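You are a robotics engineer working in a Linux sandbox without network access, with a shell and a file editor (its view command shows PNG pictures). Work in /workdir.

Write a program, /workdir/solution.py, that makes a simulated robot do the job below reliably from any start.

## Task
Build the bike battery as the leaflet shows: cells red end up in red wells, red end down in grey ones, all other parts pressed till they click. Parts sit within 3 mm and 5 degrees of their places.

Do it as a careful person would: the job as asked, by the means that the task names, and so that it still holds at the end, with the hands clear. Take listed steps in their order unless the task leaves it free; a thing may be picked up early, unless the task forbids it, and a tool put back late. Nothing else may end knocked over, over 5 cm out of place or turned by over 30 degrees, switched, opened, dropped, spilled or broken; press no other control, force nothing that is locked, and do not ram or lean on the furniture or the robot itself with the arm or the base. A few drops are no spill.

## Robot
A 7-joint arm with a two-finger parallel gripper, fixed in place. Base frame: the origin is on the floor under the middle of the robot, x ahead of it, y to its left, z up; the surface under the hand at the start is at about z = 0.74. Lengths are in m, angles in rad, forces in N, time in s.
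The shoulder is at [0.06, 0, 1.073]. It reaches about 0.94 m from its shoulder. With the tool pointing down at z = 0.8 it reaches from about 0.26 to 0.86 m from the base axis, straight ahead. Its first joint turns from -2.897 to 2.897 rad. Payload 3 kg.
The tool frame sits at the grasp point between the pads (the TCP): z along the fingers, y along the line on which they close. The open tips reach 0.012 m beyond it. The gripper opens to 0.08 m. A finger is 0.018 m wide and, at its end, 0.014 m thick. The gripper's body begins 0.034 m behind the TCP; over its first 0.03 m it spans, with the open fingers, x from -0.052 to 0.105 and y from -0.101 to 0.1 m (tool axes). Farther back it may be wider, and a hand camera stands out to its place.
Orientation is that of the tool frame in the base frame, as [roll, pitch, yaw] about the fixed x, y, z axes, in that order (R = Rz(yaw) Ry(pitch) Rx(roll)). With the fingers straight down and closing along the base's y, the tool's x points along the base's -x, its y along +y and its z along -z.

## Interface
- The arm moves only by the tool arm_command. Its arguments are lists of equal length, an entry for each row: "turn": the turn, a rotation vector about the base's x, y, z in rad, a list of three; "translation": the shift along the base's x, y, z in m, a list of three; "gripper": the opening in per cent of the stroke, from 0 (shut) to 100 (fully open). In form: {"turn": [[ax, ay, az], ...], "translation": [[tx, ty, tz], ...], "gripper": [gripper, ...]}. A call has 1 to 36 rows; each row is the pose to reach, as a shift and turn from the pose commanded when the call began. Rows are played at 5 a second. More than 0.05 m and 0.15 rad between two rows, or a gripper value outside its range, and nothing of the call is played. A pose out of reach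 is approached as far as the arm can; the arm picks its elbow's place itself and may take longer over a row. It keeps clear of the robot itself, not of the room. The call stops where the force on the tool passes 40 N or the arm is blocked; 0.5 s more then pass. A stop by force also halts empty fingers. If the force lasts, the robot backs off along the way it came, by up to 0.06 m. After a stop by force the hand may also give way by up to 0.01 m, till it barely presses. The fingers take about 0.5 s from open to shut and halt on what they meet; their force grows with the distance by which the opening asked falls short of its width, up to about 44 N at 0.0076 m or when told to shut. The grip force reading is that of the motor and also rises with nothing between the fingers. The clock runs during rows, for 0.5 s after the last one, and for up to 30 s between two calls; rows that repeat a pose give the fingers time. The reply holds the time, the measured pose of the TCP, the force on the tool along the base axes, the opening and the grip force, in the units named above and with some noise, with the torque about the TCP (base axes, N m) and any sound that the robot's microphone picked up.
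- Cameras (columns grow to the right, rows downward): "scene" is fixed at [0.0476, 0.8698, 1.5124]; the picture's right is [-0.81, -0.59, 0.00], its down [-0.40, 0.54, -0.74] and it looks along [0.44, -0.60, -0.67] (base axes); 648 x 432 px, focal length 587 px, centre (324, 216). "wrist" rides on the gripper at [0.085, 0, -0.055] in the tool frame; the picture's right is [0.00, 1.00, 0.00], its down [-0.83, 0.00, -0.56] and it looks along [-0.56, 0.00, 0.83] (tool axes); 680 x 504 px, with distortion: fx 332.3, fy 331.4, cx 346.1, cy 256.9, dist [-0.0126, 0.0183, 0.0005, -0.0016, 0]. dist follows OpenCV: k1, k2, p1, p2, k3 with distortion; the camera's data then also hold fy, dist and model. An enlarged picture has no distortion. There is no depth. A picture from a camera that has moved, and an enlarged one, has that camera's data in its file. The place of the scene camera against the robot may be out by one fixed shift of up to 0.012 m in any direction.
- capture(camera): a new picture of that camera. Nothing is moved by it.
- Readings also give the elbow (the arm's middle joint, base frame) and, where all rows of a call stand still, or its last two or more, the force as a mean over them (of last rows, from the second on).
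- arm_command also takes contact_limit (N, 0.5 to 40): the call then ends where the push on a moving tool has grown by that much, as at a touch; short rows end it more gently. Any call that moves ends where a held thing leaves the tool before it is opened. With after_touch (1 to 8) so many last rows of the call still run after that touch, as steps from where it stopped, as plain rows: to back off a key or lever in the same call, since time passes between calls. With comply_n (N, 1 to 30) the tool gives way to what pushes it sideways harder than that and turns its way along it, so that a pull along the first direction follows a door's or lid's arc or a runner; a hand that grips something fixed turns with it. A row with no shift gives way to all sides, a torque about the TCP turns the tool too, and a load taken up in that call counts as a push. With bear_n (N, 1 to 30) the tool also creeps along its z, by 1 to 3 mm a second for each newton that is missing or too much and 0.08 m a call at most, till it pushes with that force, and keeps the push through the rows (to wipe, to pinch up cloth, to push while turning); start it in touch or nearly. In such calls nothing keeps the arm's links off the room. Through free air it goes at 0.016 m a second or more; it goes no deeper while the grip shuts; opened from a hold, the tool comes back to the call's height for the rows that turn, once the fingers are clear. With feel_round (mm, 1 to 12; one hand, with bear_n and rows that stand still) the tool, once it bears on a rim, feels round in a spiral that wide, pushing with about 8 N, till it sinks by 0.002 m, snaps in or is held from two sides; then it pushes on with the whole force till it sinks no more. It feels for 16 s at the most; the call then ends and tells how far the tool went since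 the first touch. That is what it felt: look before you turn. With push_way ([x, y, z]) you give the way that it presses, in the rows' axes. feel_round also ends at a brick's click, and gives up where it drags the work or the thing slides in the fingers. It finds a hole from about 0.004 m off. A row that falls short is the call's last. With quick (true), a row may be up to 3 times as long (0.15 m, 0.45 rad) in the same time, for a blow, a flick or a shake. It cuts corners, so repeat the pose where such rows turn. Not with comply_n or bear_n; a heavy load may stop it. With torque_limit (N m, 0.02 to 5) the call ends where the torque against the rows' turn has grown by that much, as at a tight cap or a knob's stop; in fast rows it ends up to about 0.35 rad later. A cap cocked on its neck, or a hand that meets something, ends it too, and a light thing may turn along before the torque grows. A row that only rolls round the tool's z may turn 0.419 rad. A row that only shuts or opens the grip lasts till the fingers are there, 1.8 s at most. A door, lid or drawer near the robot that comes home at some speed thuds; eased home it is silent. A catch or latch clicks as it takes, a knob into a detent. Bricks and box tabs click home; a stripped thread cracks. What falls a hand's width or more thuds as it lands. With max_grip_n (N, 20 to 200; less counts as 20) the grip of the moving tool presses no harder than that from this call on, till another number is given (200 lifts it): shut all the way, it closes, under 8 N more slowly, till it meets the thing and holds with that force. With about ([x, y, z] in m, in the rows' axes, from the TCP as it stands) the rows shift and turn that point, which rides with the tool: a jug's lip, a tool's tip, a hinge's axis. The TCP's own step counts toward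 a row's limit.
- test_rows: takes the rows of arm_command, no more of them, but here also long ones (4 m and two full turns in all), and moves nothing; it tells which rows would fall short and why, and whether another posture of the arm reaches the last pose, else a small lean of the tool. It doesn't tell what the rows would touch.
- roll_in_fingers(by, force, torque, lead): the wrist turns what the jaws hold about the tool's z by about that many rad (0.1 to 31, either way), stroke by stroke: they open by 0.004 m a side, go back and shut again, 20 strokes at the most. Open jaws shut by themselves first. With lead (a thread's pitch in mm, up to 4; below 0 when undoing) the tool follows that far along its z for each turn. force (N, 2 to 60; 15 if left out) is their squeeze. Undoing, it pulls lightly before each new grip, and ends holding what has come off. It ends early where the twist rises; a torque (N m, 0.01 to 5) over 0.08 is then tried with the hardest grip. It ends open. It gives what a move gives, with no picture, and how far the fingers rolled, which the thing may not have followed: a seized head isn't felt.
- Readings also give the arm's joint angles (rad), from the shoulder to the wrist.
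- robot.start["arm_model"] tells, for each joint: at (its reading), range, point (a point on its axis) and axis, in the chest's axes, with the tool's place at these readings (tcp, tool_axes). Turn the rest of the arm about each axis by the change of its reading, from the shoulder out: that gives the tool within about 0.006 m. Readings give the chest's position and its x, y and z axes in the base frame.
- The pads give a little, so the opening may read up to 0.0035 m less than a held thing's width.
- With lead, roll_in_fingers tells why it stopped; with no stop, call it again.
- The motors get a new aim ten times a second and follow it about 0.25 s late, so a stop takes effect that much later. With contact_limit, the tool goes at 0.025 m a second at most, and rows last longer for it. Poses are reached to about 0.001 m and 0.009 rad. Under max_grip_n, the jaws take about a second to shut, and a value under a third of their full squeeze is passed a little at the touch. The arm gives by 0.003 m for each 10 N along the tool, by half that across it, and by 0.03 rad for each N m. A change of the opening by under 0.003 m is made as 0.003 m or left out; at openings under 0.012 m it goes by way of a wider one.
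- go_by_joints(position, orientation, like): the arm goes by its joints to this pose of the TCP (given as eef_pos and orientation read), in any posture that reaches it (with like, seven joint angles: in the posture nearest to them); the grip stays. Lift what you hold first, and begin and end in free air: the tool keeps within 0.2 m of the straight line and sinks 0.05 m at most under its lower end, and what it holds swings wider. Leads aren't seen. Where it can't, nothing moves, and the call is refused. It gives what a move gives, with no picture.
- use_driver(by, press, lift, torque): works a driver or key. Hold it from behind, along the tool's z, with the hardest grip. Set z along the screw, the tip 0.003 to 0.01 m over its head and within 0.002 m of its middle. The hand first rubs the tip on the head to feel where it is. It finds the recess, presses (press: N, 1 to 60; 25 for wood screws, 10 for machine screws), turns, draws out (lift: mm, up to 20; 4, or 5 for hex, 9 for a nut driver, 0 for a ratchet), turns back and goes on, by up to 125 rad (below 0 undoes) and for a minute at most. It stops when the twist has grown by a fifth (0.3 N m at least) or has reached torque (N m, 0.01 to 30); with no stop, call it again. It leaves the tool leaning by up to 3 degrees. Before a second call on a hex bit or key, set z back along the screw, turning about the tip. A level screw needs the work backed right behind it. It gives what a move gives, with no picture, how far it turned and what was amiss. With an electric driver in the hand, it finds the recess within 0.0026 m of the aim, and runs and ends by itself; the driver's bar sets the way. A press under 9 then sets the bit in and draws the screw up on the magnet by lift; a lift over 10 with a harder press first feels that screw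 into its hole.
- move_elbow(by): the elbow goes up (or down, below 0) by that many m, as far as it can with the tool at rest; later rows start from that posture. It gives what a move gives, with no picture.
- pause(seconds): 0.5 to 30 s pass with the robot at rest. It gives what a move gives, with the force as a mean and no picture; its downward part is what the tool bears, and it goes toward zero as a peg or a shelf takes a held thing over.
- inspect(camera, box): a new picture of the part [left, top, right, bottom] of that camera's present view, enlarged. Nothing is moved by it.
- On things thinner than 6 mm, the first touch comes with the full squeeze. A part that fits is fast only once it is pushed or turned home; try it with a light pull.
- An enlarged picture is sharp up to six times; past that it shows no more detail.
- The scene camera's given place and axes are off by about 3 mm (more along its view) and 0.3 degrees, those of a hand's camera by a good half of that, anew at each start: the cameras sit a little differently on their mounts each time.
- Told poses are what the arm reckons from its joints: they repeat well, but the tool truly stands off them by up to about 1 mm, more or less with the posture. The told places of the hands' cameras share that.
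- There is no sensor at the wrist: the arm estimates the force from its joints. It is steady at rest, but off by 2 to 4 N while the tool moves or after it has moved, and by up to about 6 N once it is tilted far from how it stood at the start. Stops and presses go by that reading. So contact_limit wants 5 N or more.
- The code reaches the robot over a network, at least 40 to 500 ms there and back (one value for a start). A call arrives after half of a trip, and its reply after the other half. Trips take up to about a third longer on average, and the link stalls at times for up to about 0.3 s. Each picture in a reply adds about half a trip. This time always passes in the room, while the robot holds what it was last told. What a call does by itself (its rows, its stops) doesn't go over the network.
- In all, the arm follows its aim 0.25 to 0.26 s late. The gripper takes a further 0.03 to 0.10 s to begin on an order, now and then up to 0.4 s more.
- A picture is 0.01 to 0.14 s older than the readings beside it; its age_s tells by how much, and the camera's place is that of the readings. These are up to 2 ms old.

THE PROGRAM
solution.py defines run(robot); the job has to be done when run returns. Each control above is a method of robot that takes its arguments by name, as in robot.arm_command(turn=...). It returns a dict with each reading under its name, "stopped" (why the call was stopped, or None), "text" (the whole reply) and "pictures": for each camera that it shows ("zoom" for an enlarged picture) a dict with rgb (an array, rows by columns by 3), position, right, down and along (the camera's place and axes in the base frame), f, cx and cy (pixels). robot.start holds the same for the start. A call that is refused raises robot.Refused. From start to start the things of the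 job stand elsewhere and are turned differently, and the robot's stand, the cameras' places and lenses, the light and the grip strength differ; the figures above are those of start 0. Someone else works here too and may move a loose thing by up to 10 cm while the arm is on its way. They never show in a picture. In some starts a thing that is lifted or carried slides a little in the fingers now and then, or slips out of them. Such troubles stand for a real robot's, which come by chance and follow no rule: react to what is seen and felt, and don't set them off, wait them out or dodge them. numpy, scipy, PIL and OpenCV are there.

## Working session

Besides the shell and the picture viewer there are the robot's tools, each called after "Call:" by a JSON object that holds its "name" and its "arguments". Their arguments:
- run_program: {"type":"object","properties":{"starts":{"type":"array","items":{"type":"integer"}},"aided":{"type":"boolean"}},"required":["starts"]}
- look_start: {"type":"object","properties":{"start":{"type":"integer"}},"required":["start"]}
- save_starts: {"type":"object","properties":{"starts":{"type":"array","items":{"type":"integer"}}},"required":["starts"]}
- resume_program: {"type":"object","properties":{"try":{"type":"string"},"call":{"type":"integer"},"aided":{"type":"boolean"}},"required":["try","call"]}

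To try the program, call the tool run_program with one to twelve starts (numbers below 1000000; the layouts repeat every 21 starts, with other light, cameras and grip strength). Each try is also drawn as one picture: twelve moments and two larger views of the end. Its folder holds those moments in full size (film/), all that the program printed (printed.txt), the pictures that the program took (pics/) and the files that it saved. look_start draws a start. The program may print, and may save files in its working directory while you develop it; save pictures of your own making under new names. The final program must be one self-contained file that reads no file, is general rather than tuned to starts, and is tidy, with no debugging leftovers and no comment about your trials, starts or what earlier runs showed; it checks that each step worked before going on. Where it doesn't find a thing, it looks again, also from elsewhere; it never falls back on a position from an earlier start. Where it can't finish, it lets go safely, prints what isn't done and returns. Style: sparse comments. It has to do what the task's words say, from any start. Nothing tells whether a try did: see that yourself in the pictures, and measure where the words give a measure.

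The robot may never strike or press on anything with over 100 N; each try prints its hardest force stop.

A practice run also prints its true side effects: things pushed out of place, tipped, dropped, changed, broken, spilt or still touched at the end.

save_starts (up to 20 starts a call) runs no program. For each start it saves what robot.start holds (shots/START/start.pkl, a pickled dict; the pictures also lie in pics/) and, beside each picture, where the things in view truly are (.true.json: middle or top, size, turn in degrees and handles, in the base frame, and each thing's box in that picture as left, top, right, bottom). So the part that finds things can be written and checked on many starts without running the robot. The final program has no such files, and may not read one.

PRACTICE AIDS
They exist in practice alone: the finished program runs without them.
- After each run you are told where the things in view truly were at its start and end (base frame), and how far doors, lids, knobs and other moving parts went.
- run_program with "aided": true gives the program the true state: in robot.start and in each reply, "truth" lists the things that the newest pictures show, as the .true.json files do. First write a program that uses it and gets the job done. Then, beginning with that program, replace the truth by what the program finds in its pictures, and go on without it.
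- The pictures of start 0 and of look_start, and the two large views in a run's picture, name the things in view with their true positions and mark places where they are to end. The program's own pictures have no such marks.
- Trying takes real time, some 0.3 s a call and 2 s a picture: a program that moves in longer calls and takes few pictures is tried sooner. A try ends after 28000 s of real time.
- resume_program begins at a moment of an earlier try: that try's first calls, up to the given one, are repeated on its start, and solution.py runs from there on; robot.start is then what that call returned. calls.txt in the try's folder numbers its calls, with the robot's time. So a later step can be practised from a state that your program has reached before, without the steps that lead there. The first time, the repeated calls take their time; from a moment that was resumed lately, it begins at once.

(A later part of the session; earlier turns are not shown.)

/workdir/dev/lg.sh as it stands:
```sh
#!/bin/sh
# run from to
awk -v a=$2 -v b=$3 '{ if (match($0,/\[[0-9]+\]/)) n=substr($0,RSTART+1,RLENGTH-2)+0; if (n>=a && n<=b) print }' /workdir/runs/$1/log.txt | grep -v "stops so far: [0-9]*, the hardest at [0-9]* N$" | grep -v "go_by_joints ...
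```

```bash
cd /workdir && ./dev/lg.sh 039_start76 400 640 170 | grep -v "press \[" | head -70; ls runs/039_start76/ck*.pkl | tr '\n' ' '
```

```text
  [400] close bridge moved [ 0.15  0.06 -0.16  0.    0.    0.13] share 1.00 like 0.98
  [402] down [-0.04  0.25 -0.06 -0.03 -0.01 -0.37]
  [405] grip 11.2 42.8
  [407] hand moved [ 0.19  0.19  0.    0.05  0.11 -0.1 ] share 0.89 like 0.89
  [412] hand moved [ 0.16  0.11  0.05  0.08  0.09 -0.13] share 0.99 like 0.99
  [413] case [-0.1   0.27 -0.    0.    0.   -0.06] share 0.92
    [417] {'contact_limit': 7} at [-0.18 51.69 97.66] F [-1.2  0.2  2. ] w 11.2 | stopped in row 5: touch
  [417] touch [ 0.06  0.12  0.98 -0.02 -0.02  0.32] [-1.2  0.2  2. ]
    [423] {} at [-0.28 51.79 96.16] F [ 0.   3.  25.4] w 11.2 | heard: snap
  [424] seated [ 0.16  0.12 -0.42 -0.09 -0.02  0.32] [-0.6  0.4  4. ]
[426] t=596 PLAN the control board 2.3 w50 t0o8>t0o8 home=True from [ 113.16 -208.92    8.  ]
  [428] wide control board moved [ 0.25  0.06 -0.01  0.    0.    0.21] share 0.84 like 0.43
  [430] close control board moved [-0.05 -0.05 -0.08  0.    0.   -0.03] share 0.85 like 0.53
  [432] down [ 0.25  0.44 -0.55 -0.37 -0.24 -0.31]
  [435] grip 49.3 42.9
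  [437] hand moved [-0.49  0.22  0.17 -0.08 -0.4   0.01] share 0.99 like 1.00
    [438] {} at [  0.76 -78.71 115.16] F [ 0.1 -0.4 -0.3] w 61.1 | heard: thud
DROP control board [  1. -79. 115.]
  [439] way (0, np.False_, False)
Setback: the arm was stopped on its way (dropped).
DROP found control board [ 10. -84.  52.] tilt 150 level False 0.21
[457] t=638 PLAN snatch 0.1 w38 t20o8>t20o8 home=False from [ -4.02 -82.19  76.63]
  [461] wide control board moved [ 2.43  0.21 -0.52 -1.03 -0.43 -3.83] share 0.46 like 0.46
  [463] close control board moved [ 0.02 -0.12  0.13 -0.24  0.21  1.78] share 0.47 like 0.42
    [465] {'contact_limit': 9} at [ 11.07 -94.41  89.16] F [-1.9 -0.5  1.9] w 53.9 | stopped in row 2: touch
  [465] down [-12.8   -1.28  36.91   0.31  -0.26  -0.19]
Setback: the fingers did not get to the control board.
DROP found control board [ 24. -82.  64.] tilt 94 level False 0.21
[484] t=706 PLAN the control board 3.6 w50 t49o8>t45o8 home=True from [ -3.6  -80.9   66.01]
  [490] wide control board moved [ 1.4  -1.95  0.62 -0.72  0.6  -0.38] share 0.35 like 0.33
  [492] close control board moved [ 0.94 -1.18  0.57 -1.11  0.56 -0.04] share 0.36 like 0.31
  [494] down [0.47 0.1  0.67 0.08 0.21 0.27]
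  [497] grip 0.0 32.9
Setback: the control board was not gripped.
DROP found control board [ 34. -82.  42.] tilt 0 level True 0.21
[517] t=780 PLAN the control board 5.2 w50 t45o8>t45o8 home=True from [ 34.36 -82.29  14.  ]
  [519] wide control board moved [-1.58 -2.69  0.02 -0.   -0.   -3.04] share 0.40 like 0.75
  [521] close control board moved [-1.4  -2.26 -0.13 -0.   -0.   -0.43] share 0.36 like 0.51
  [523] down [-0.    0.35 -1.03  0.09  0.14 -0.13]
  [526] grip 0.0 33.6
Setback: the control board was not gripped.
DROP found control board [ 33. -40.  73.] tilt 10 level False 0.26
[548] t=854 PLAN the control board 2.3 w50 t10o8>t0o8 home=True from [ 28.38 -41.78  45.1 ]
  [550] wide control board moved [ 0.16  1.5  -0.13 -0.16 -1.94  0.81] share 0.38 like 0.31
  [552] close control board moved [ 0.57 -0.42  0.28 -0.51 -0.99 -1.57] share 0.44 like 0.31
  [554] down [ 0.04  0.3   0.12 -0.12  0.03  0.09]
  [555] grip 0.0 32.2
Setback: the control board was not gripped.
DROP found control board [35. 52. 42.] tilt 0 level True 0.22
[577] t=925 PLAN snatch 0.6 w52 t20o8>t20o8 home=False from [34.94 52.05 14.  ]
  [583] wide control board moved [-1.3   2.66 -0.01 -0.   -0.   -0.37] share 0.56 like nan
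  [585] close control board moved [ 0.02  1.16  0.   -0.   -0.   -3.56] share 0.51 like nan
  [587] down [-0.16  0.52 -0.64 -0.05 -0.04 -0.12]
  [590] grip 0.0 29.5
Setback: the control board was not gripped.
DROP found control board [ 35. -83.  42.] tilt 0 level True 0.21
[610] t=1001 PLAN the control board 4.6 w50 t45o8>t45o8 home=True from [ 34.68 -82.62  14.  ]
  [612] wide control board moved [-3.02 -2.78 -0.04  0.    0.   -1.54] share 0.34 like 0.75
  [614] close control board moved [-0.03 -1.72  0.06 -0.   -0.    0.03] share 0.36 like 0.53
  [616] down [ 0.38  0.12  0.84  0.09  0.23 -0.05]
  [619] grip 0.0 32.7
Setback: the control board was not gripped.
Traceback (most recent call last):
  File "solution.py", line 2323, in run
    job.build()
    ~~~~~~~~~^^
  File "solution.py", line 2220, in build
    self.fill(place)
    ~~~~~~~~~^^^^^^^
  File "solution.py", line 2207, in fill
runs/039_start76/ck108.pkl runs/039_start76/ck134.pkl runs/039_start76/ck154.pkl runs/039_start76/ck173.pkl runs/039_start76/ck195.pkl runs/039_start76/ck216.pkl runs/039_start76/ck237.pkl runs/039_start76/ck257.pkl runs/039_start76/ck291.pkl runs/039_start76/ck316.pkl runs/039_start76/ck346.pkl runs/039_start76/ck371.pkl runs/039_start76/ck396.pkl runs/039_start76/ck40.pkl runs/039_start76/ck426.pkl runs/039_start76/ck457.pkl runs/039_start76/ck484.pkl runs/039_start76/ck517.pkl runs/039_start76/ck548.pkl runs/039_start76/ck577.pkl runs/039_start76/ck610.pkl runs/039_start76/ck65.pkl runs/039_start76/ck88.pkl 
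```

View /workdir/runs/039_start76/film.png

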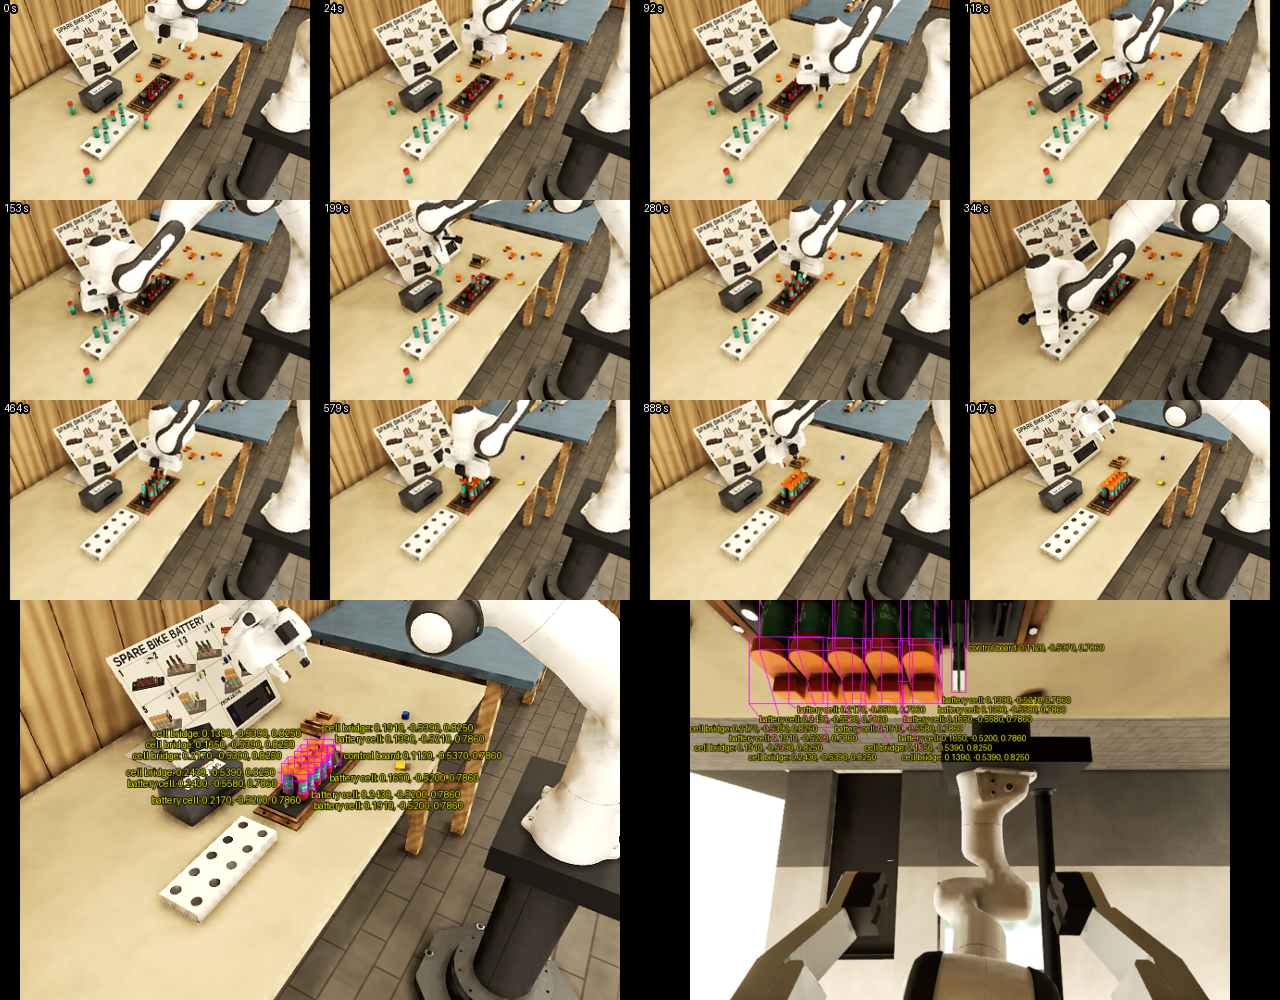

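```bash
cd /workdir && cat src/07_find.py
```

```text
# ---------------------------------------------------------------- finding things

FLAT = (0.02, 0.02, 0, 0, 0, 0.3)
LOOSE = (0.02, 0.02, 0.01, 0.2, 0.2, 0.3)
HEIGHTS = np.array([0, 4, 8, 12, 18, 24, 31, 38, 45, 52, 59, 66, 72, 78, 84, 90]) * MM


class Hull:
    """A grid over the table that tells how well each place shows a colour (0 to 255) in the views that see it."""
    STEP = 3 * MM

    def __init__(self, views, origin, low, high, least=2):
        self.views, self.origin = views, origin @ shift(low)
        self.shape = (np.ceil((np.array(high) - low) / self.STEP).astype(int) + 1)[::-1]
        self.least = least
        self.look_past(())
        self.top = cv2.erode(self.table(), np.ones((7, 7), np.uint8))

    def look_past(self, others):
        self.free = [view.free(others) for view in self.views]
        self.count = self.total(self.free)
        self.count[self.count < self.least] = np.iinfo(np.uint16).max
        self.volumes = {}

    def total(self, images):
        """The sum over the views of what their images hold at each place."""
        total = np.zeros(self.shape, np.uint16)
        for view, image in zip(self.views, images):
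            P = view.K @ (inv(view.T) @ self.origin)[:3] * (self.STEP, self.STEP, self.STEP, 1)
            ahead = np.add.outer(P[2, 1] * np.arange(self.shape[1]), P[2, 0] * np.arange(self.shape[2])) + P[2, 3] > 0.05
            for k, layer in enumerate(total):
                layer += ahead * cv2.warpPerspective(image, np.c_[P[:, :2], P[:, 2] * k + P[:, 3]], layer.shape[::-1],
                                                     flags=cv2.INTER_LINEAR | cv2.WARP_INVERSE_MAP)
        return total

    def of(self, colour):
        if colour not in self.volumes:
            total = self.total(view.score(colour) * free for view, free in zip(self.views, self.free))
            self.volumes[colour] = np.minimum(total // self.count, 255).astype(np.uint8)
        return self.volumes[colour]

    def mean(self, colour, places, points):
        """The mean score of the points, set down at each of the places (x, y in grid steps)."""
        steps = np.round(points / self.STEP).astype(int)
        steps = steps[steps[:, 2] < self.shape[0]]
        x, y = (np.clip(places[:, k, None] + steps[:, k], 0, self.shape[2 - k] - 1) for k in (0, 1))
        return self.of(colour)[np.maximum(steps[:, 2], 0), y, x].mean(1) / 255

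    def table(self):
        """The table top as a mask, with all that stands on it."""
        bare = cv2.morphologyEx((self.of("table")[0] > 153).astype(np.uint8), cv2.MORPH_OPEN, np.ones((9, 9), np.uint8))
        outlines = cv2.findContours(bare, cv2.RETR_EXTERNAL, cv2.CHAIN_APPROX_SIMPLE)[0]
        large = [o for o in outlines if cv2.contourArea(o) * self.STEP ** 2 > 0.02]
        return cv2.fillConvexPoly(0 * bare, cv2.convexHull(np.vstack(large)), 1) if large else 0 * bare + 1

    def over_table(self, point):
        x, y = np.round(apply(inv(self.origin), point)[:2] / self.STEP).astype(int)
        return 0 <= y < self.shape[1] and 0 <= x < self.shape[2] and self.top[max(y - 4, 0):y + 5, max(x - 4, 0):x + 5].any()

    def places(self, kind, corners, supports):
        """Grid places that show a thing's colour at the height of its corners, and have something near to bear it."""
        stride = int(round(kind.grain / self.STEP))
        bottom = corners[:, 2].min()
        low, high = (int(max(z, 0) / self.STEP + 0.5) for z in (bottom, corners[:, 2].max()))
        shown = cv2.dilate(self.of(kind.sign)[low:high + 1].max(0), np.ones((2 * stride + 3,) * 2, np.uint8)) * self.top
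        places = np.argwhere(shown[::stride, ::stride] > 115)[:, ::-1] * stride
        if bottom < 0.013:
            return places
        below = apply(self.origin, np.c_[places * self.STEP, np.full(len(places), bottom - 0.004)])
        high_enough = supports.some(supports.highest() > self.origin[2, 3] + bottom - 0.004)
        return places[high_enough.distance(below).min(1, initial=1) < kind.radius]

    def search(self, kind, rests, supports):
        """Likely poses of a kind of thing, the best first, with their scores."""
        found = [np.zeros((0, 6))]
        heights = HEIGHTS if kind.radius < 0.05 else [0, 0.024] if kind is COVER and rests is kind.rests else [0]
        for (number, rest), height in itertools.product(enumerate(rests), heights):
            eyes = apply(inv(rest), np.array([Z + 0.7 * heading(a * DEG) for a in (45, 135, 225, 315)]))
            marks = {colour: apply(rest, points[np.any([kind.showing(colour, eye) for eye in eyes], 0)]) + height * Z
                     for colour, points in kind.marks.items() if colour not in PLAIN}
            marks = {colour: points for colour, points in marks.items() if len(points)}
            corners = apply(rest, kind.points) + height * Z
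            places = self.places(kind, corners, supports)
            if not len(places) or max(m[:, 2].mean() for m in marks.values()) > 0.1 > kind.radius:
                continue
            inner, outer = rim(corners, kind.grain)
            count = 1 if kind.round and abs(rest[2, 2]) > 0.99 else int(2 * np.pi * kind.radius / (1.6 * kind.grain)) + 1
            for yaw in np.arange(count) * 2 * np.pi / count:
                R = turn(Z * yaw)
                score = 0.4 * self.mean(kind.colour, places, apply(R, inner)) - 0.6 * self.mean(kind.colour, places, apply(R, outer))
                at, score = places[score > 0], score[score > 0] - 0.03 * (height > 0) - 0.05 * (number >= len(kind.stable))
                for colour, points in marks.items():
                    score += (0.6 if colour == kind.colour else 0.4) * self.mean(colour, at, apply(R, points))
                found.append(np.c_[score, at, np.tile([height, yaw, number], (len(at), 1))][score > 0.3])
        found = np.vstack(found)
        found = found[np.argsort(-found[:, 0])]
        while len(found):
            score, x, y, height, yaw, number = found[0]
            yield score, self.origin @ shift(x * self.STEP, y * self.STEP, height) @ turn(Z * yaw) @ rests[int(number)]
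            close = np.linalg.norm((found[:, 1:4] - (x, y, height)) * (self.STEP, self.STEP, 0.6), axis=1) < 0.45 * kind.radius
            found = found[~(close & (found[:, 5] == number) & (np.cos(found[:, 4] - yaw) > 0.5))]


def rim(corners, grain):
    """Points just inside and just outside a thing's outline as seen from above."""
    ring = corners[cv2.convexHull((corners[:, :2] / MM).astype(np.float32), returnPoints=False)[:, 0]]
    ring[:, 2] = [corners[np.linalg.norm(corners[:, :2] - p[:2], axis=1) < MM, 2].mean() for p in ring]
    ring = np.vstack([ring, ring[0]])
    ends = np.r_[0, np.cumsum(np.linalg.norm(np.diff(ring[:, :2], axis=0), axis=1))]
    at = (np.arange(28) + 0.5) / 28 * ends[-1]
    points = np.stack([np.interp(at, ends, c) for c in ring.T], 1)
    side = np.diff(ring, axis=0)[np.searchsorted(ends, at) - 1]
    out = np.c_[side[:, 1], -side[:, 0], 0 * at] / np.linalg.norm(side[:, :2], axis=1)[:, None]
    return points - out * grain * 0.8, points + out * grain * 1.6


def likeness(views, kind, T, others=(), instead=None):
    """How well the views show a thing's colours, or another one instead, where it is taken to be; nan if none sees it."""
    scores = []
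    for view in views:
        for colour, marks in kind.marks.items():
            points = apply(T, marks)
            pixels = view.project(points)
            seen = view.inside(pixels, 1) & ~covered(view, points, others) & kind.showing(colour, apply(inv(T), view.T[:3, 3]))
            if not seen.any():
                continue
            shown = view.at(pixels[seen])
            if colour == "metal" and not instead:
                ring = apply(T, kind.middle) + 1.4 * kind.radius * CIRCLE
                ground = np.median(view.at(view.project(ring)), 0)
                contrast = np.abs(shown - ground).max(1) + np.abs(np.ptp(shown - ground, axis=1))
                scores += list(ramp(contrast / ground.max(), 0.1, 0.3))
            else:
                scores += list(colour_score(shown, instead or colour))
    return np.mean(scores) if len(scores) >= 8 else np.nan


def shapes(things, near, but=None):
    """The things round a place that may hide it."""
    return [(t.kind.solids, t.T) for t in things if t is not but and np.linalg.norm(t.middle() - near) < t.kind.radius + 0.15]


def judged(views, thing, others):
    """A thing fitted to the views, with how well it agrees with them."""
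    kind = thing.kind
    reaches = np.geomspace(2 * kind.grain, 2 * MM, 5)
    T, share = fit(views, kind.solids, thing.T, FLAT, reaches, others)
    found = [(share if thing.level else 0.75 * share, T)]
    if kind not in FURNITURE:
        T, share = fit(views, kind.solids, T, LOOSE, reaches[[1, 2, 3, 4, 4]], others)
        found.append((0.8 * share, T))
    if kind is BOARD:
        found = [(share * (0.8 + np.nan_to_num(likeness(views, BOARD_BAND, T, others + [(kind.solids[1:], T)]))), T) for share, T in found]
    return max(((share * np.nan_to_num(likeness(views, kind, T, others)), T) for share, T in found), key=lambda r: r[0])


def variants(kind, T, doubtful):
    """Poses that are easily taken for this one: the body in the same place but facing another way, or a little aside."""
    if kind not in (COVER, FUSE, BOARD):
        return []
    body = 18 * MM * Z if kind is BOARD else kind.solids[0].middle
    rest = kind.rests[int(kind is not FUSE and abs(T[2, 2]) < 0.7)]
    yaw = np.arctan2(-T[0, 1], T[1, 1]) if abs(T[2, 1]) < 0.7 else np.arctan2(-T[0, 0], T[1, 0])
    turned = [pose((turn(Z * (yaw + a * DEG)) @ rest)[:3, :3]) for a in (0, 90, 180, 270)]
    found = [shift(apply(T, body)) @ R @ shift(-body) for R in turned]
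    if doubtful:
        found += [T @ shift(k * kind.radius * axis) for axis in (X, Y, Z) for k in (-0.35, -0.18, 0.18, 0.35)]
        found += [T @ shift(body) @ turn(axis * a * DEG) @ shift(-body) for axis in (X, Y, Z) for a in (-25, 25, 180)]
        found += [T @ shift(body) @ turn(Y * a * DEG) @ shift(-body) for a in (-150, -90, 90, 150) if kind is COVER]
    return found


def levelled(thing, table, things):
    """Sets a thing square on what it stands on, if it is nearly so."""
    thing.level = thing.kind in FURNITURE
    if thing.level:
        return thing
    up = thing.T[2, :3]
    axis = thing.T[:3, np.abs(up).argmax()] * np.sign(up[np.abs(up).argmax()])
    if thing.kind.round and abs(up[2]) < 0.5:
        axis = unit(Z - thing.T[:3, 2] * up[2])
    middle = thing.middle()
    T = shift(middle) @ turn(np.cross(axis, Z)) @ shift(-middle) @ thing.T
    floors = [(table, 5 * MM)]
    for other in things:
        boxes = other.boxes()
        under = boxes.some(boxes.distance(middle[None] * (1, 1, 0) + table * Z)[0] < MM)
        if len(under.middle) and other.kind in (CASE, TRAY, STAND):
            floors = [(under.highest().max(), 3 * MM)]
            if abs(up[2]) > 0.9 and (thing.kind, other.kind) in SOCKETS:
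                floors.insert(0, (table + SOCKETS[thing.kind, other.kind] * MM, 11 * MM))
    bottom = apply(T, thing.kind.points)[:, 2].min()
    floor = next((z for z, play in floors if abs(bottom - z) < play), None)
    thing.level = floor is not None and axis[2] > np.cos(8 * DEG)
    if thing.level:
        thing.T = shift(0, 0, floor - bottom) @ T
    return thing


def hunches(hull, kind, known, supports):
    """Poses that the search would miss: the board in its stand or leaning anywhere, or a single part loose in its own place."""
    found = [max((t.T @ shift(x * MM, 0, 8 * MM) for x in (-31.5, 31.5)), key=lambda T: np.nan_to_num(likeness(hull.views, kind, T)))
             for t in known if kind is BOARD and t.kind is STAND]
    if kind is BOARD and any(t.placed for t in known):
        found += [T @ flip for _, T in itertools.islice(hull.search(BOARD_BAND, BOARD_BAND.rests, supports), 3)
                  for flip in (np.eye(4), shift(2 * BOARD_BAND.middle) @ turn(X * np.pi))]
    if kind not in (CELL, BRIDGE) and any(t.placed for t in known):
        found += [shift(0, 0, up) @ p.T for p in places(known[0].T) if p.kind is kind for up in np.linspace(MM, p.entry + 2 * MM, 4)]
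    return found


def locate(hull, kind, count, known):
    """Up to so many things of a kind, apart from the known things. The bulky cover is first sought flat on the table."""
    found = sought(hull, kind, count, known, kind.stable) if kind is COVER else []
    if not any(merit > 0.6 for merit, _ in found):
        found += sought(hull, kind, count, known, kind.rests)
    return [thing for _, thing in sorted(found, key=lambda f: -f[0])[:count]]


def sought(hull, kind, count, known, rests):
    """Things that the views bear out, each with its merit."""
    def settled(T):
        return levelled(Thing(kind, T), hull.origin[2, 3], known)

    def possible(T, play):
        body = COVER_WALLS if kind is COVER else kind.boxes
        return body.at(T).gaps(unsocketed if abs(T[2, 2]) > 0.75 else obstacles).min() > -play - kind.grain

    def best_of(poses):
        return max((r for T in poses for r in [judged(hull.views, settled(T), others)] if possible(r[1], 6 * MM)),
                   key=lambda r: r[0], default=(0, None))

    supports = Boxes.join(t.boxes() for t in known if t.kind is not LEAFLET)
    guesses = [(np.inf, T) for T in hunches(hull, kind, known, supports)]
    guesses += itertools.islice(hull.search(kind, rests, supports), 60 * count + 160)
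    found = []
    for _ in range(count + 9):
        things = known + [thing for _, thing in found]
        obstacles = Boxes.join(t.boxes() for t in things)
        unsocketed = Boxes.join(t.boxes() for t in things if (kind, t.kind) not in SOCKETS)
        guesses = [(score, T) for score, T in guesses if score == np.inf or possible(T, 4 * MM)]
        if not guesses or sum(merit > (0.6 if kind is COVER else 0.5) for merit, _ in found) >= count:
            break
        middle = apply(guesses[0][1], kind.middle)
        near = [np.linalg.norm(apply(T, kind.middle) - middle) < 0.5 * kind.radius for _, T in guesses]
        top = max((score for (score, _), n in zip(guesses, near) if n and score < np.inf), default=0)
        rivals = [T for (score, T), n in zip(guesses, near) if n and score >= top - 0.16][:14]
        guesses = [g for g, n in zip(guesses, near) if not n]
        others = shapes(things, middle)
        merit, T = best_of(rivals)
        if T is None:
            continue
        for _ in range(5):
            better = best_of(variants(kind, T, 0.15 < merit < 0.7))
            if better[0] < merit + 0.02:
                break
            merit, T = better
        middle = apply(T, kind.middle)
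        if (merit > (0.33 if kind is COVER else 0.2) and (kind is LEAFLET or hull.over_table(middle))
                and all(np.linalg.norm(middle - t.middle()) > 0.009 for _, t in found)
                and likeness(hull.views, kind, T, others, kind.sign) > 0.004):
            found.append((merit, settled(T)))
        LOG.append((kind.name, top, len(rivals), merit, T))
    return found


LOG = []


def find_case(view, table):
    """The case, by the chequer of its red wells."""
    centre = view.on_level([view.c], table)[0]
    hull = Hull([view], shift(centre), (-0.5, -0.5, 0.033), (0.5, 0.5, 0.033), 1)
    red = cv2.blur(hull.of("red")[0] / np.float32(255), (7, 7))
    best = []
    for yaw in np.arange(0, 360, 6) * DEG:
        R = turn(Z * yaw)
        at = [np.roll(red, -np.round(apply(R, np.array([x, y, 0]) * MM)[:2] / hull.STEP).astype(int), (1, 0)) for x, y, _ in WELLS]
        reds = np.array([a for a, w in zip(at, WELLS) if w[2]])
        score = reds.min(0) + reds.mean(0) - 2 * np.mean([a for a, w in zip(at, WELLS) if not w[2]], 0)
        j, i = np.unravel_index(score.argmax(), score.shape)
        best.append((score[j, i], hull.origin @ shift(i * hull.STEP, j * hull.STEP, -0.033) @ R))
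    score, T = max(best, key=lambda b: b[0])
    if score < 0.4:
        return None
    T, share = fit([view], CASE.solids, T, (0.02, 0.02, 0, 0, 0, 0.2), np.array([7, 5, 3, 3, 2]) * MM)
    return T if share > 0.35 else None


def calibrate(views, T):
    """Fits the camera's seat on the hand and the case's pose together."""
    correction, total = np.eye(4), np.zeros(12)
    slack = np.array([0.02, 0.02, 0.02, 0, 0, 0.1] + [0.003] * 3 + [0.005] * 3)
    share = 0
    for solids, reach in [(CASE.solids, r * MM) for r in (7, 5, 4, 3)] + [(RIMS, r * MM) for r in (3, 2.5, 2, 2)]:
        seen = [(v, m) for v in views for m in [measure(v, solids, T, (), reach)] if m]

        def misses(x):
            moved, seat = nudged(T, x[:6]), nudged(correction, x[6:])
            return np.concatenate([((v.project(apply(moved, m[0]), v.told @ seat) * m[1]).sum(1) - m[2]) * m[4] for v, m in seen])

        weights = np.concatenate([m[3] for _, m in seen])
        x, left = solve(misses, weights, slack, total, reach / 3)
        T, correction, total = nudged(T, x[:6]), nudged(correction, x[6:]), total + x
        for view in views:
            view.T = view.told @ correction
        share = np.mean((weights > 0.2) & (np.abs(left) < 0.8 * MM))
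    return T, correction, share
```

```bash
cd /workdir && ./dev/lg.sh 039_start72 330 650 150 | grep -v "press \[" | grep -A200 "DROP bridge \[  6" | head -64; ls runs/039_start72/ck*.pkl | sed 's/.*ck//; s/.pkl//' | sort -n | tr '\n' ' '; cat dev/off.py dev/resurvey.py | head -60
```

```text
DROP bridge [  6. -11. 139.]
  [379] way (0, np.False_, False)
Setback: the arm was stopped on its way (dropped).
DROP found bridge [ 12. -75.  41.] tilt 13 level False 0.70
[397] t=639 PLAN a bridge 0.7 w12 t28o8>t15o8 home=True from [ 12.66 -72.63  29.91]
  [401] wide bridge moved [ 0.02  0.59  0.2   0.59  0.06 -0.08] share 0.99 like 0.98
  [403] close bridge moved [-0.14  0.02 -0.15  0.59  0.66  0.05] share 0.98 like 0.92
  [405] down [ 0.02 -0.13  0.41 -0.05  0.17  0.08]
  [408] grip 11.0 38.6
  [410] hand moved [-0.04  0.03  0.34 -0.03 -0.02  0.04] share 0.96 like 1.00
  [412] hand moved [ 0.03  0.03  0.23 -0.02 -0.01  0.02] share 0.87 like 1.00
  [413] case [-0.29  0.35 -0.    0.    0.   -0.01] share 0.87
    [417] {'contact_limit': 7} at [  0.06  25.34 100.18] F [-1.1 -1.6  2.3] w 11.0 | stopped in row 5: touch
  [417] touch [ 0.13  0.07  1.29 -0.07  0.01 -0.13] [-1.1 -1.6  2.3]
    [421] {} at [-0.01 24.99 98.88] F [-3.4 -2.5 17.3] w 11.0 | heard: snap
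  [422] seated [ 0.43 -0.33 -0.01  0.29  0.38 -0.01] [ 0.  -0.8  1.1]
[424] t=704 PLAN a bridge 20.4 w24 t0o8>t0o8 home=False from [  79.77 -156.29   23.05]
  [426] wide bridge moved [ 0.23 -0.17  0.    0.   -0.    0.87] share 0.87 like 0.78
  [428] close bridge moved [-0.14  0.07 -0.03  0.    0.   -0.02] share 0.97 like 0.80
  [430] down [-0.12  0.06  0.06  0.03  0.1   0.  ]
  [431] grip 6.4 39.6
Setback: the bridge was not gripped.
[451] t=781 PLAN a bridge 20.4 w24 t0o8>t0o8 home=False from [  79.55 -156.87   23.05]
  [457] wide bridge moved [ 0.06 -0.24  0.01 -0.   -0.    0.56] share 0.91 like 0.79
  [459] close bridge moved [-0.15  0.04  0.02 -0.   -0.    0.11] share 0.97 like 0.81
  [461] down [ 0.09  0.33 -0.09  0.16  0.13 -0.28]
  [464] grip 6.4 38.4
Setback: the bridge was not gripped.
DROP found bridge [  80. -152.   12.] tilt 180 level True 0.75
[484] t=867 PLAN a bridge 17.2 w62 t23o5>t53o8 home=False from [  79.92 -151.7    23.05]
  [488] wide bridge moved [-0.06 -0.3  -0.07  0.    0.    1.52] share 0.78 like 0.54
  [490] close bridge moved [ 0.19  0.36 -0.2  -0.    0.   -2.08] share 0.63 like 0.44
    [492] {'contact_limit': 9} at [  81.49 -146.18   31.68] F [-2.   0.5  1.8] w 72.5 | stopped in row 6: touch
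  [492] down [-0.13  1.3   2.82 -0.03  0.01 -0.13]
Setback: the fingers did not get to the bridge.
[514] t=946 PLAN a bridge 20.5 w24 t0o8>t0o8 home=False from [  79.81 -151.64   23.05]
  [516] wide bridge moved [ 0.04 -0.05  0.07  0.    0.    0.62] share 0.99 like 0.77
  [518] close bridge moved [0.06 0.14 0.04 0.   0.   0.14] share 1.00 like 0.71
  [520] down [0.32 0.06 0.12 0.11 0.01 0.1 ]
  [521] grip 6.4 38.3
Setback: the bridge was not gripped.
[545] t=1029 PLAN a bridge 17.0 w62 t23o5>t53o8 home=False from [  80.13 -151.97   23.05]
  [549] wide bridge moved [ 0.11 -0.46 -0.04  0.    0.    0.84] share 0.81 like 0.66
  [551] close bridge moved [-0.07  0.5  -0.21  0.    0.   -1.84] share 0.69 like 0.56
    [553] {'contact_limit': 9} at [  81.91 -146.6    31.58] F [-1.2  0.7  2.2] w 72.5 | stopped in row 6: touch
  [553] down [ 0.22  1.38  2.69  0.13 -0.01  0.17]
Setback: the fingers did not get to the bridge.
[575] t=1108 PLAN a bridge 20.5 w24 t0o8>t0o8 home=False from [  80.09 -151.84   23.05]
  [577] wide bridge moved [ 0.17 -0.23  0.05  0.    0.    0.09] share 1.00 like 0.79
  [579] close bridge moved [0.23 0.36 0.01 0.   0.   0.15] share 0.98 like 0.72
  [581] down [ 0.09  0.66  0.47  0.25  0.2  -0.25]
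  [584] grip 6.4 38.9
Setback: the bridge was not gripped.
DROP count 22
[632] t=1262 PLAN the cover 6.3 w70 t15o5>t75o5 home=False from [85.72 70.05 36.3 ]
  [636] wide cover moved [ 0.2   0.42 -0.04  0.   -0.    0.09] share 0.90 like 0.86
  [638] close cover moved [-0.33 -0.47 -0.12 -0.   -0.   -0.08] share 0.98 like 0.85
  [640] down [ 0.19 -0.12 -0.15 -0.12 -0.16 -0.05]
  [641] grip 0.0 29.9
Setback: the cover was not gripped.
Traceback (most recent call last):
  File "solution.py", line 2323, in run
    job.build()
    ~~~~~~~~~^^
43 64 85 107 129 150 175 198 219 238 259 282 306 331 363 397 424 451 484 514 545 575 632 import glob,sys
for f in sorted(glob.glob('/workdir/src/0*.py'))+['/workdir/dev/x_dbg.py']: exec(compile(open(f).read(),f,'exec'))
sys.path.insert(0,'/workdir/dev'); from tile import tile
class NoRobot: start=None; Refused=Exception
def load(run,n): return restore(NoRobot(),f'/workdir/runs/{run}/ck{n}.pkl')
exec(open('/workdir/dev/end.py').read().split("if __name__")[0])
ims=[]
for a in sys.argv[1:]:
    run,kind,*n=a.split(':'); run=run.replace('.','_start'); n=int(n[0]) if n else lastck(run); job=load(run,n)
    V=views_of(run,job,n-24,n)[-8:]; job.eyes.tour=lambda o=0:[]; LOG.clear(); t0=time.time(); job.eyes.survey(V)
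    print(run,n,len(job.room.things),f'{time.time()-t0:.0f}s')
    for l in LOG:
        if kind in l[0]: print('   ',l[0],f'{l[1]:.2f} {l[2]} {l[3]:.2f}',apply(inv(job.eyes.case),apply(l[4],KINDS[l[0]].middle))/MM,l[4][2,:3])
    for t in job.room.things:
        if kind in t.kind.name and t.kind in GRIPS and not t.placed: ims+=crops(V,t.middle(),0.08,[t])
tile(ims,6,size=(260,260))
```

```bash
cd /workdir && export OMP_NUM_THREADS=1 OPENBLAS_NUM_THREADS=1; cat dev/show.py | head -30; python dev/show.py 3 039.72:426,428,490,579,636,638; cat dev/p10.py
```

```text
exec(open('/workdir/dev/rec.py').read())
ims=[]
for a in sys.argv[2:]:
    run,ns=a.split(':'); run=run if '_' in run else run.replace('.','_start').zfill(3)
    for o in records(run,None,None,[int(n) for n in ns.split(',')]):
        NOTES.clear(); k=o.thing.kind
        try:
            if o.tag=='hand': T0=o.view.hand@o.eyes.gripped; o.eyes.in_hand(o.view); T=o.view.hand@o.room.in_hand; S=k.solids
            elif o.tag=='case': T0=o.eyes.case; o.eyes.case_in(o.view); T=NOTES[-1][2]; S=LANDMARKS
            else: T0=o.thing.T; S=k.solids; o.eyes.confirm(o.view,o.thing,(6,4,3,2) if o.tag=='wide' else (3,2,1.2,.8)); T=o.thing.T
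        except Trouble: T=NOTES[-1][2]
        ims.append(draw(o.view,[(S,T0,(255,0,255)),(S,T,(0,255,0))],f'{run[:3]}.{run[9:]} {o.n} {o.tag}'))
c=int(sys.argv[1]); w=min(680,1800//c); tile(ims,c,size=(w,w*504//680))
exec(open('/workdir/dev/p6.py').read().split("if __name__=='__main__':\n  print")[0])
for a in sys.argv[1:]:
    run,n=a.split(':'); job=load(run.replace('.','_start'),int(n)); t0=time.time()
    try: sim(job)
    except Trouble as e: print('TROUBLE',e)
    print(a,f'{time.time()-t0:.0f}s')
```

View /workdir/v/a.png

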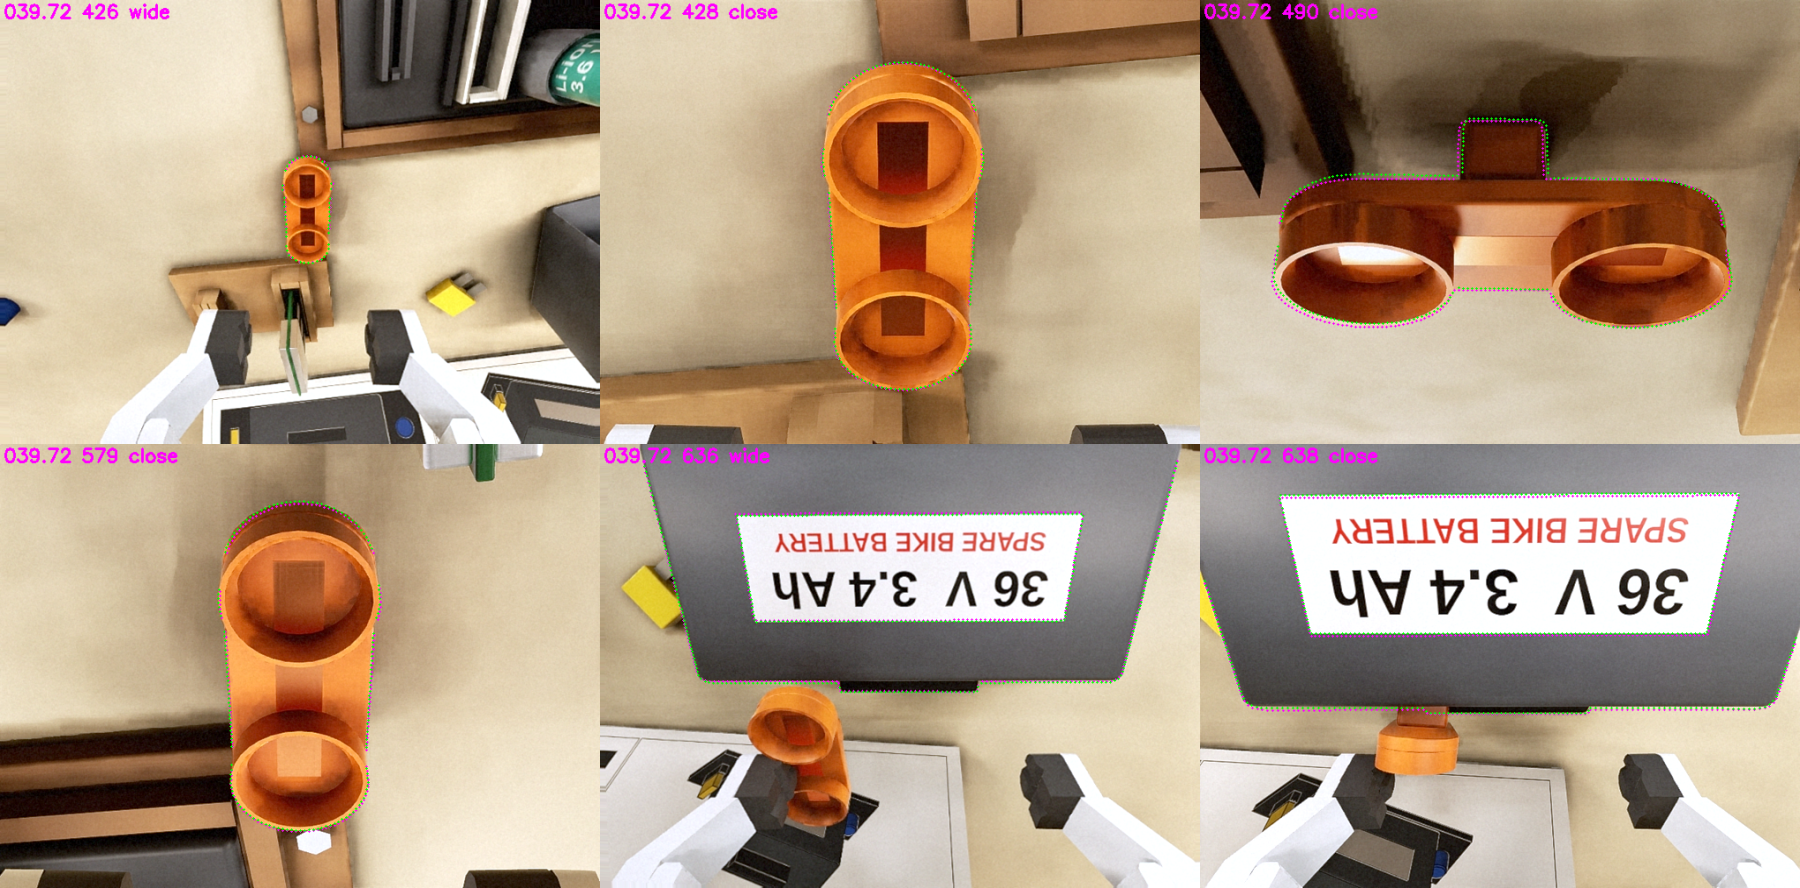

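```bash
cd /workdir && export OMP_NUM_THREADS=1 OPENBLAS_NUM_THREADS=1; cp -r src /tmp/src_bak6; ./dev/lg.sh 039_start74 600 930 150 | grep -v "press \[" | grep -A60 "DROP control board" | cut -c1-150 | head -64; python dev/resurvey.py 039.76:board:457 039.76:board:517 2>&1 | tail -30
```

```text
DROP control board [ -0. -79.  98.]
  [678] way (0, np.False_, False)
Setback: the arm was stopped on its way (dropped).
DROP found control board [ -3. -79.  56.] tilt 0 level True 0.40
[702] t=1314 PLAN the control board 2.3 w50 t0o8>t0o8 home=True from [ -2.6  -79.25  28.  ]
  [704] wide control board moved [ 1.24 -2.38 -0.01  0.    0.    1.  ] share 0.52 like 0.81
  [706] close control board moved [ 0.08  0.4   0.01  0.    0.   -0.3 ] share 0.47 like 0.73
  [708] down [ 0.11  0.14 -0.09  0.11  0.09  0.08]
    [709] {} at [ -0.07 -81.19  92.71] F [ 0.6 -0.6  2.6] w 2.1 |  stopped in row 1: the force on the tool passed its limit at 45 N (the readings are 
  [709] grip 2.0999999999999996 0.1
Setback: the control board was not gripped.
[735] t=1395 PLAN the control board 2.4 w50 t0o8>t0o8 home=True from [  0.16 -79.41  28.  ]
  [739] wide control board moved [-0.82 -1.43  0.01  0.    0.    0.68] share 0.46 like 0.60
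  [741] close control board moved [-0.48 -0.95  0.01  0.    0.    0.03] share 0.47 like 0.54
  [743] down [-0.42  0.41 -0.11 -0.11 -0.09  0.1 ]
    [746] {} at [ -1.17 -81.49  86.71] F [-0.2 -2.1 -0.5] w 14.7 | heard: snap  stopped in row 1: the force on the tool passed its limit at 46 N (the 
  [746] grip 14.7 0.0
Setback: the control board was not gripped.
[766] t=1475 PLAN the control board 2.4 w50 t0o8>t0o8 home=True from [  1.44 -79.11  28.  ]
  [770] wide control board moved [-0.35 -1.99  0.03  0.    0.    0.7 ] share 0.50 like 0.51
  [772] close control board moved [-0.06 -1.17  0.02  0.    0.   -0.23] share 0.49 like 0.46
  [774] down [-0.1  -0.12  0.07  0.11 -0.21  0.13]
    [775] {} at [ -1.27 -80.29  94.81] F [-1.2 -1.3  0.9] w 12.6 |  stopped in row 1: the force on the tool passed its limit at 45 N (the readings are
  [775] grip 12.6 0.1
Setback: the control board was not gripped.
[795] t=1554 PLAN the control board 3.2 w50 t30o8>t30o8 home=True from [ -0.04 -79.01  28.  ]
  [797] wide control board moved [-1.25  9.18  0.09  0.    0.    0.28] share 0.50 like 0.39
  [799] close control board moved [-0.66 -0.67  0.14  0.    0.    0.61] share 0.42 like 0.37
  [801] down [-0.62  0.31  0.18 -0.09  0.02  0.08]
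  [804] grip 49.2 46.0
  [806] search 0.18 0.41 [ 0.67 -0.47 -4.51  0.25  2.91 -0.16]
  [806] search 0.18 0.73 [13.82 -0.52  8.23  0.2   2.02 -0.14]
  [806] hand moved [0. 0. 0. 0. 0. 0.] share 0.73 like 0.99
[806] t=1598 PLAN again 6.4 w50 t32o8>t32o8 home=False from [  -7.02 -312.02    0.  ]
  [808] search 0.66 0.91 [-2.77 -0.12  0.89  0.12 -5.3  -0.08]
  [808] hand moved [0. 0. 0. 0. 0. 0.] share 0.91 like 1.00
[808] t=1618 PLAN again 6.4 w50 t27o8>t27o8 home=False from [  -7.02 -312.02    0.  ]
  [810] hand moved [ 0.01 -0.04 -0.02  0.06 -0.05 -0.02] share 0.96 like 1.00
    [812] {'contact_limit': 5} at [  -2.46 -308.69   59.91] F [ 1.  -0.6  1.7] w 49.2 |  stopped in row 8: touch
[814] t=1642 PLAN the control board 2.7 w50 t15o8>t15o8 home=True from [  -7.71 -312.02    0.  ]
  [819] wide control board moved [-0.78 -0.18 -0.11  0.    0.   -0.49] share 0.89 like 0.99
  [821] close control board moved [ 0.38  0.35 -0.14  0.    0.   -0.18] share 0.89 like 0.99
  [823] down [ 0.45 -0.31  0.05 -0.13 -0.14 -0.09]
  [826] grip 50.099999999999994 45.7
  [828] hand moved [-0.29  0.07 -0.27 -0.14 -0.17  0.12] share 0.99 like 1.00
  [830] hand moved [-0.19 -0.03 -0.12  0.03 -0.04 -0.  ] share 0.82 like 0.99
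  [831] case [-0.04  0.02 -0.52  0.    0.    0.01] share 0.49
    [835] {'contact_limit': 7} at [  0.63 -79.19  80.31] F [ 0.9 -0.9  3. ] w 50.1 |  stopped in row 3: touch
  [835] touch [ 0.48  0.36 18.95 -0.06  0.06  0.05] [ 0.9 -0.9  3. ]
  [838] hand moved [-0.25 -0.07 -0.11  0.05 -0.07 -0.  ] share 0.80 like 0.98
  [839] case [ 0.14  0.05 -0.55  0.    0.    0.02] share 0.55
    [843] {'contact_limit': 7} at [  1.33 -77.39  79.71] F [ 1.4 -0.6  1.2] w 50.1 |  stopped in row 3: touch
  [843] touch [ 1.01  0.17 18.38 -0.1  -0.17 -0.03] [ 1.4 -0.6  1.2]
  [846] search 0.79 0.82 [ 3.26 -0.25 -0.87  0.05  5.81  0.05]
  [846] hand moved [-0.32 -0.21 -0.18  0.12 -0.04 -0.02] share 0.79 like 0.99
  [847] case [ 0.19 -0.02 -0.5   0.    0.    0.03] share 0.50
    [850] {'contact_limit': 7} at [  0.63 -82.09  77.31] F [-0.3 -2.1  2.1] w 50.1 |  stopped in row 4: touch
  [850] touch [ 0.34 -0.39 16.03  0.11  0.03 -0.02] [-0.3 -2.1  2.1]
    [851] {'bear_n': 10, 'feel_round': 4, 'push_way': [0, 0, -1]} at [  0.53 -81.39  66.11] F [ 1.1 -3.3  1.6] w 50.1 | the tool went since the first 
    [852] {'contact_limit': 7} at [  0.53 -81.29  66.11] F [ 0.7 -2.9  2.3] w 50.1 |  stopped in row 3: touch
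  [852] felt [ 0.24  0.41  4.83 -0.41 -0.43  0.15] [ 0.7 -2.9  2.3]
039_start76 457 23 60s
    board stand 0.67 7 0.55 [ 114.41 -237.78   11.  ] [0. 0. 1.]
    control board 0.00 1 0.15 [ 111.76 -205.68   35.95] [0. 0. 1.]
    control board 0.50 14 0.21 [  9.75 -83.67  52.35] [-0.49 -0.07 -0.87]
    control board 0.59 1 0.18 [33.02 48.74 36.33] [-0.04 -0.01  1.  ]
    control board 0.44 2 0.12 [  5.92 -69.83  98.63] [ 0.09 -0.    1.  ]
039_start76 517 23 131s
    board stand 0.70 7 0.60 [ 114.41 -237.79   11.  ] [0. 0. 1.]
    control board 0.00 1 0.45 [ 113.25 -211.18   -4.15] [-0.1   0.02 -1.  ]
    control board 0.51 12 0.18 [ -0.09 -78.15  55.95] [0. 0. 1.]
    control board 0.60 1 0.24 [34.78 47.51 41.95] [0. 0. 1.]
    control board 0.54 2 0.21 [ 34.36 -82.29  41.95] [0. 0. 1.]
    control board 0.44 3 0.17 [ 19.95 -85.93  70.5 ] [-1.    0.04 -0.03]
    control board 0.44 2 0.07 [ 0.09 63.53 74.47] [-0.08 -0.12  0.99]
    control board 0.43 2 0.10 [ -0.07 -69.53  98.  ] [0.1  0.06 0.99]
    control board 0.40 2 0.15 [ -1.07 -85.04  72.18] [-0.46 -0.02  0.89]
    control board 0.39 1 0.16 [-14.45 -68.02  50.69] [ 0.02  0.   -1.  ]
```

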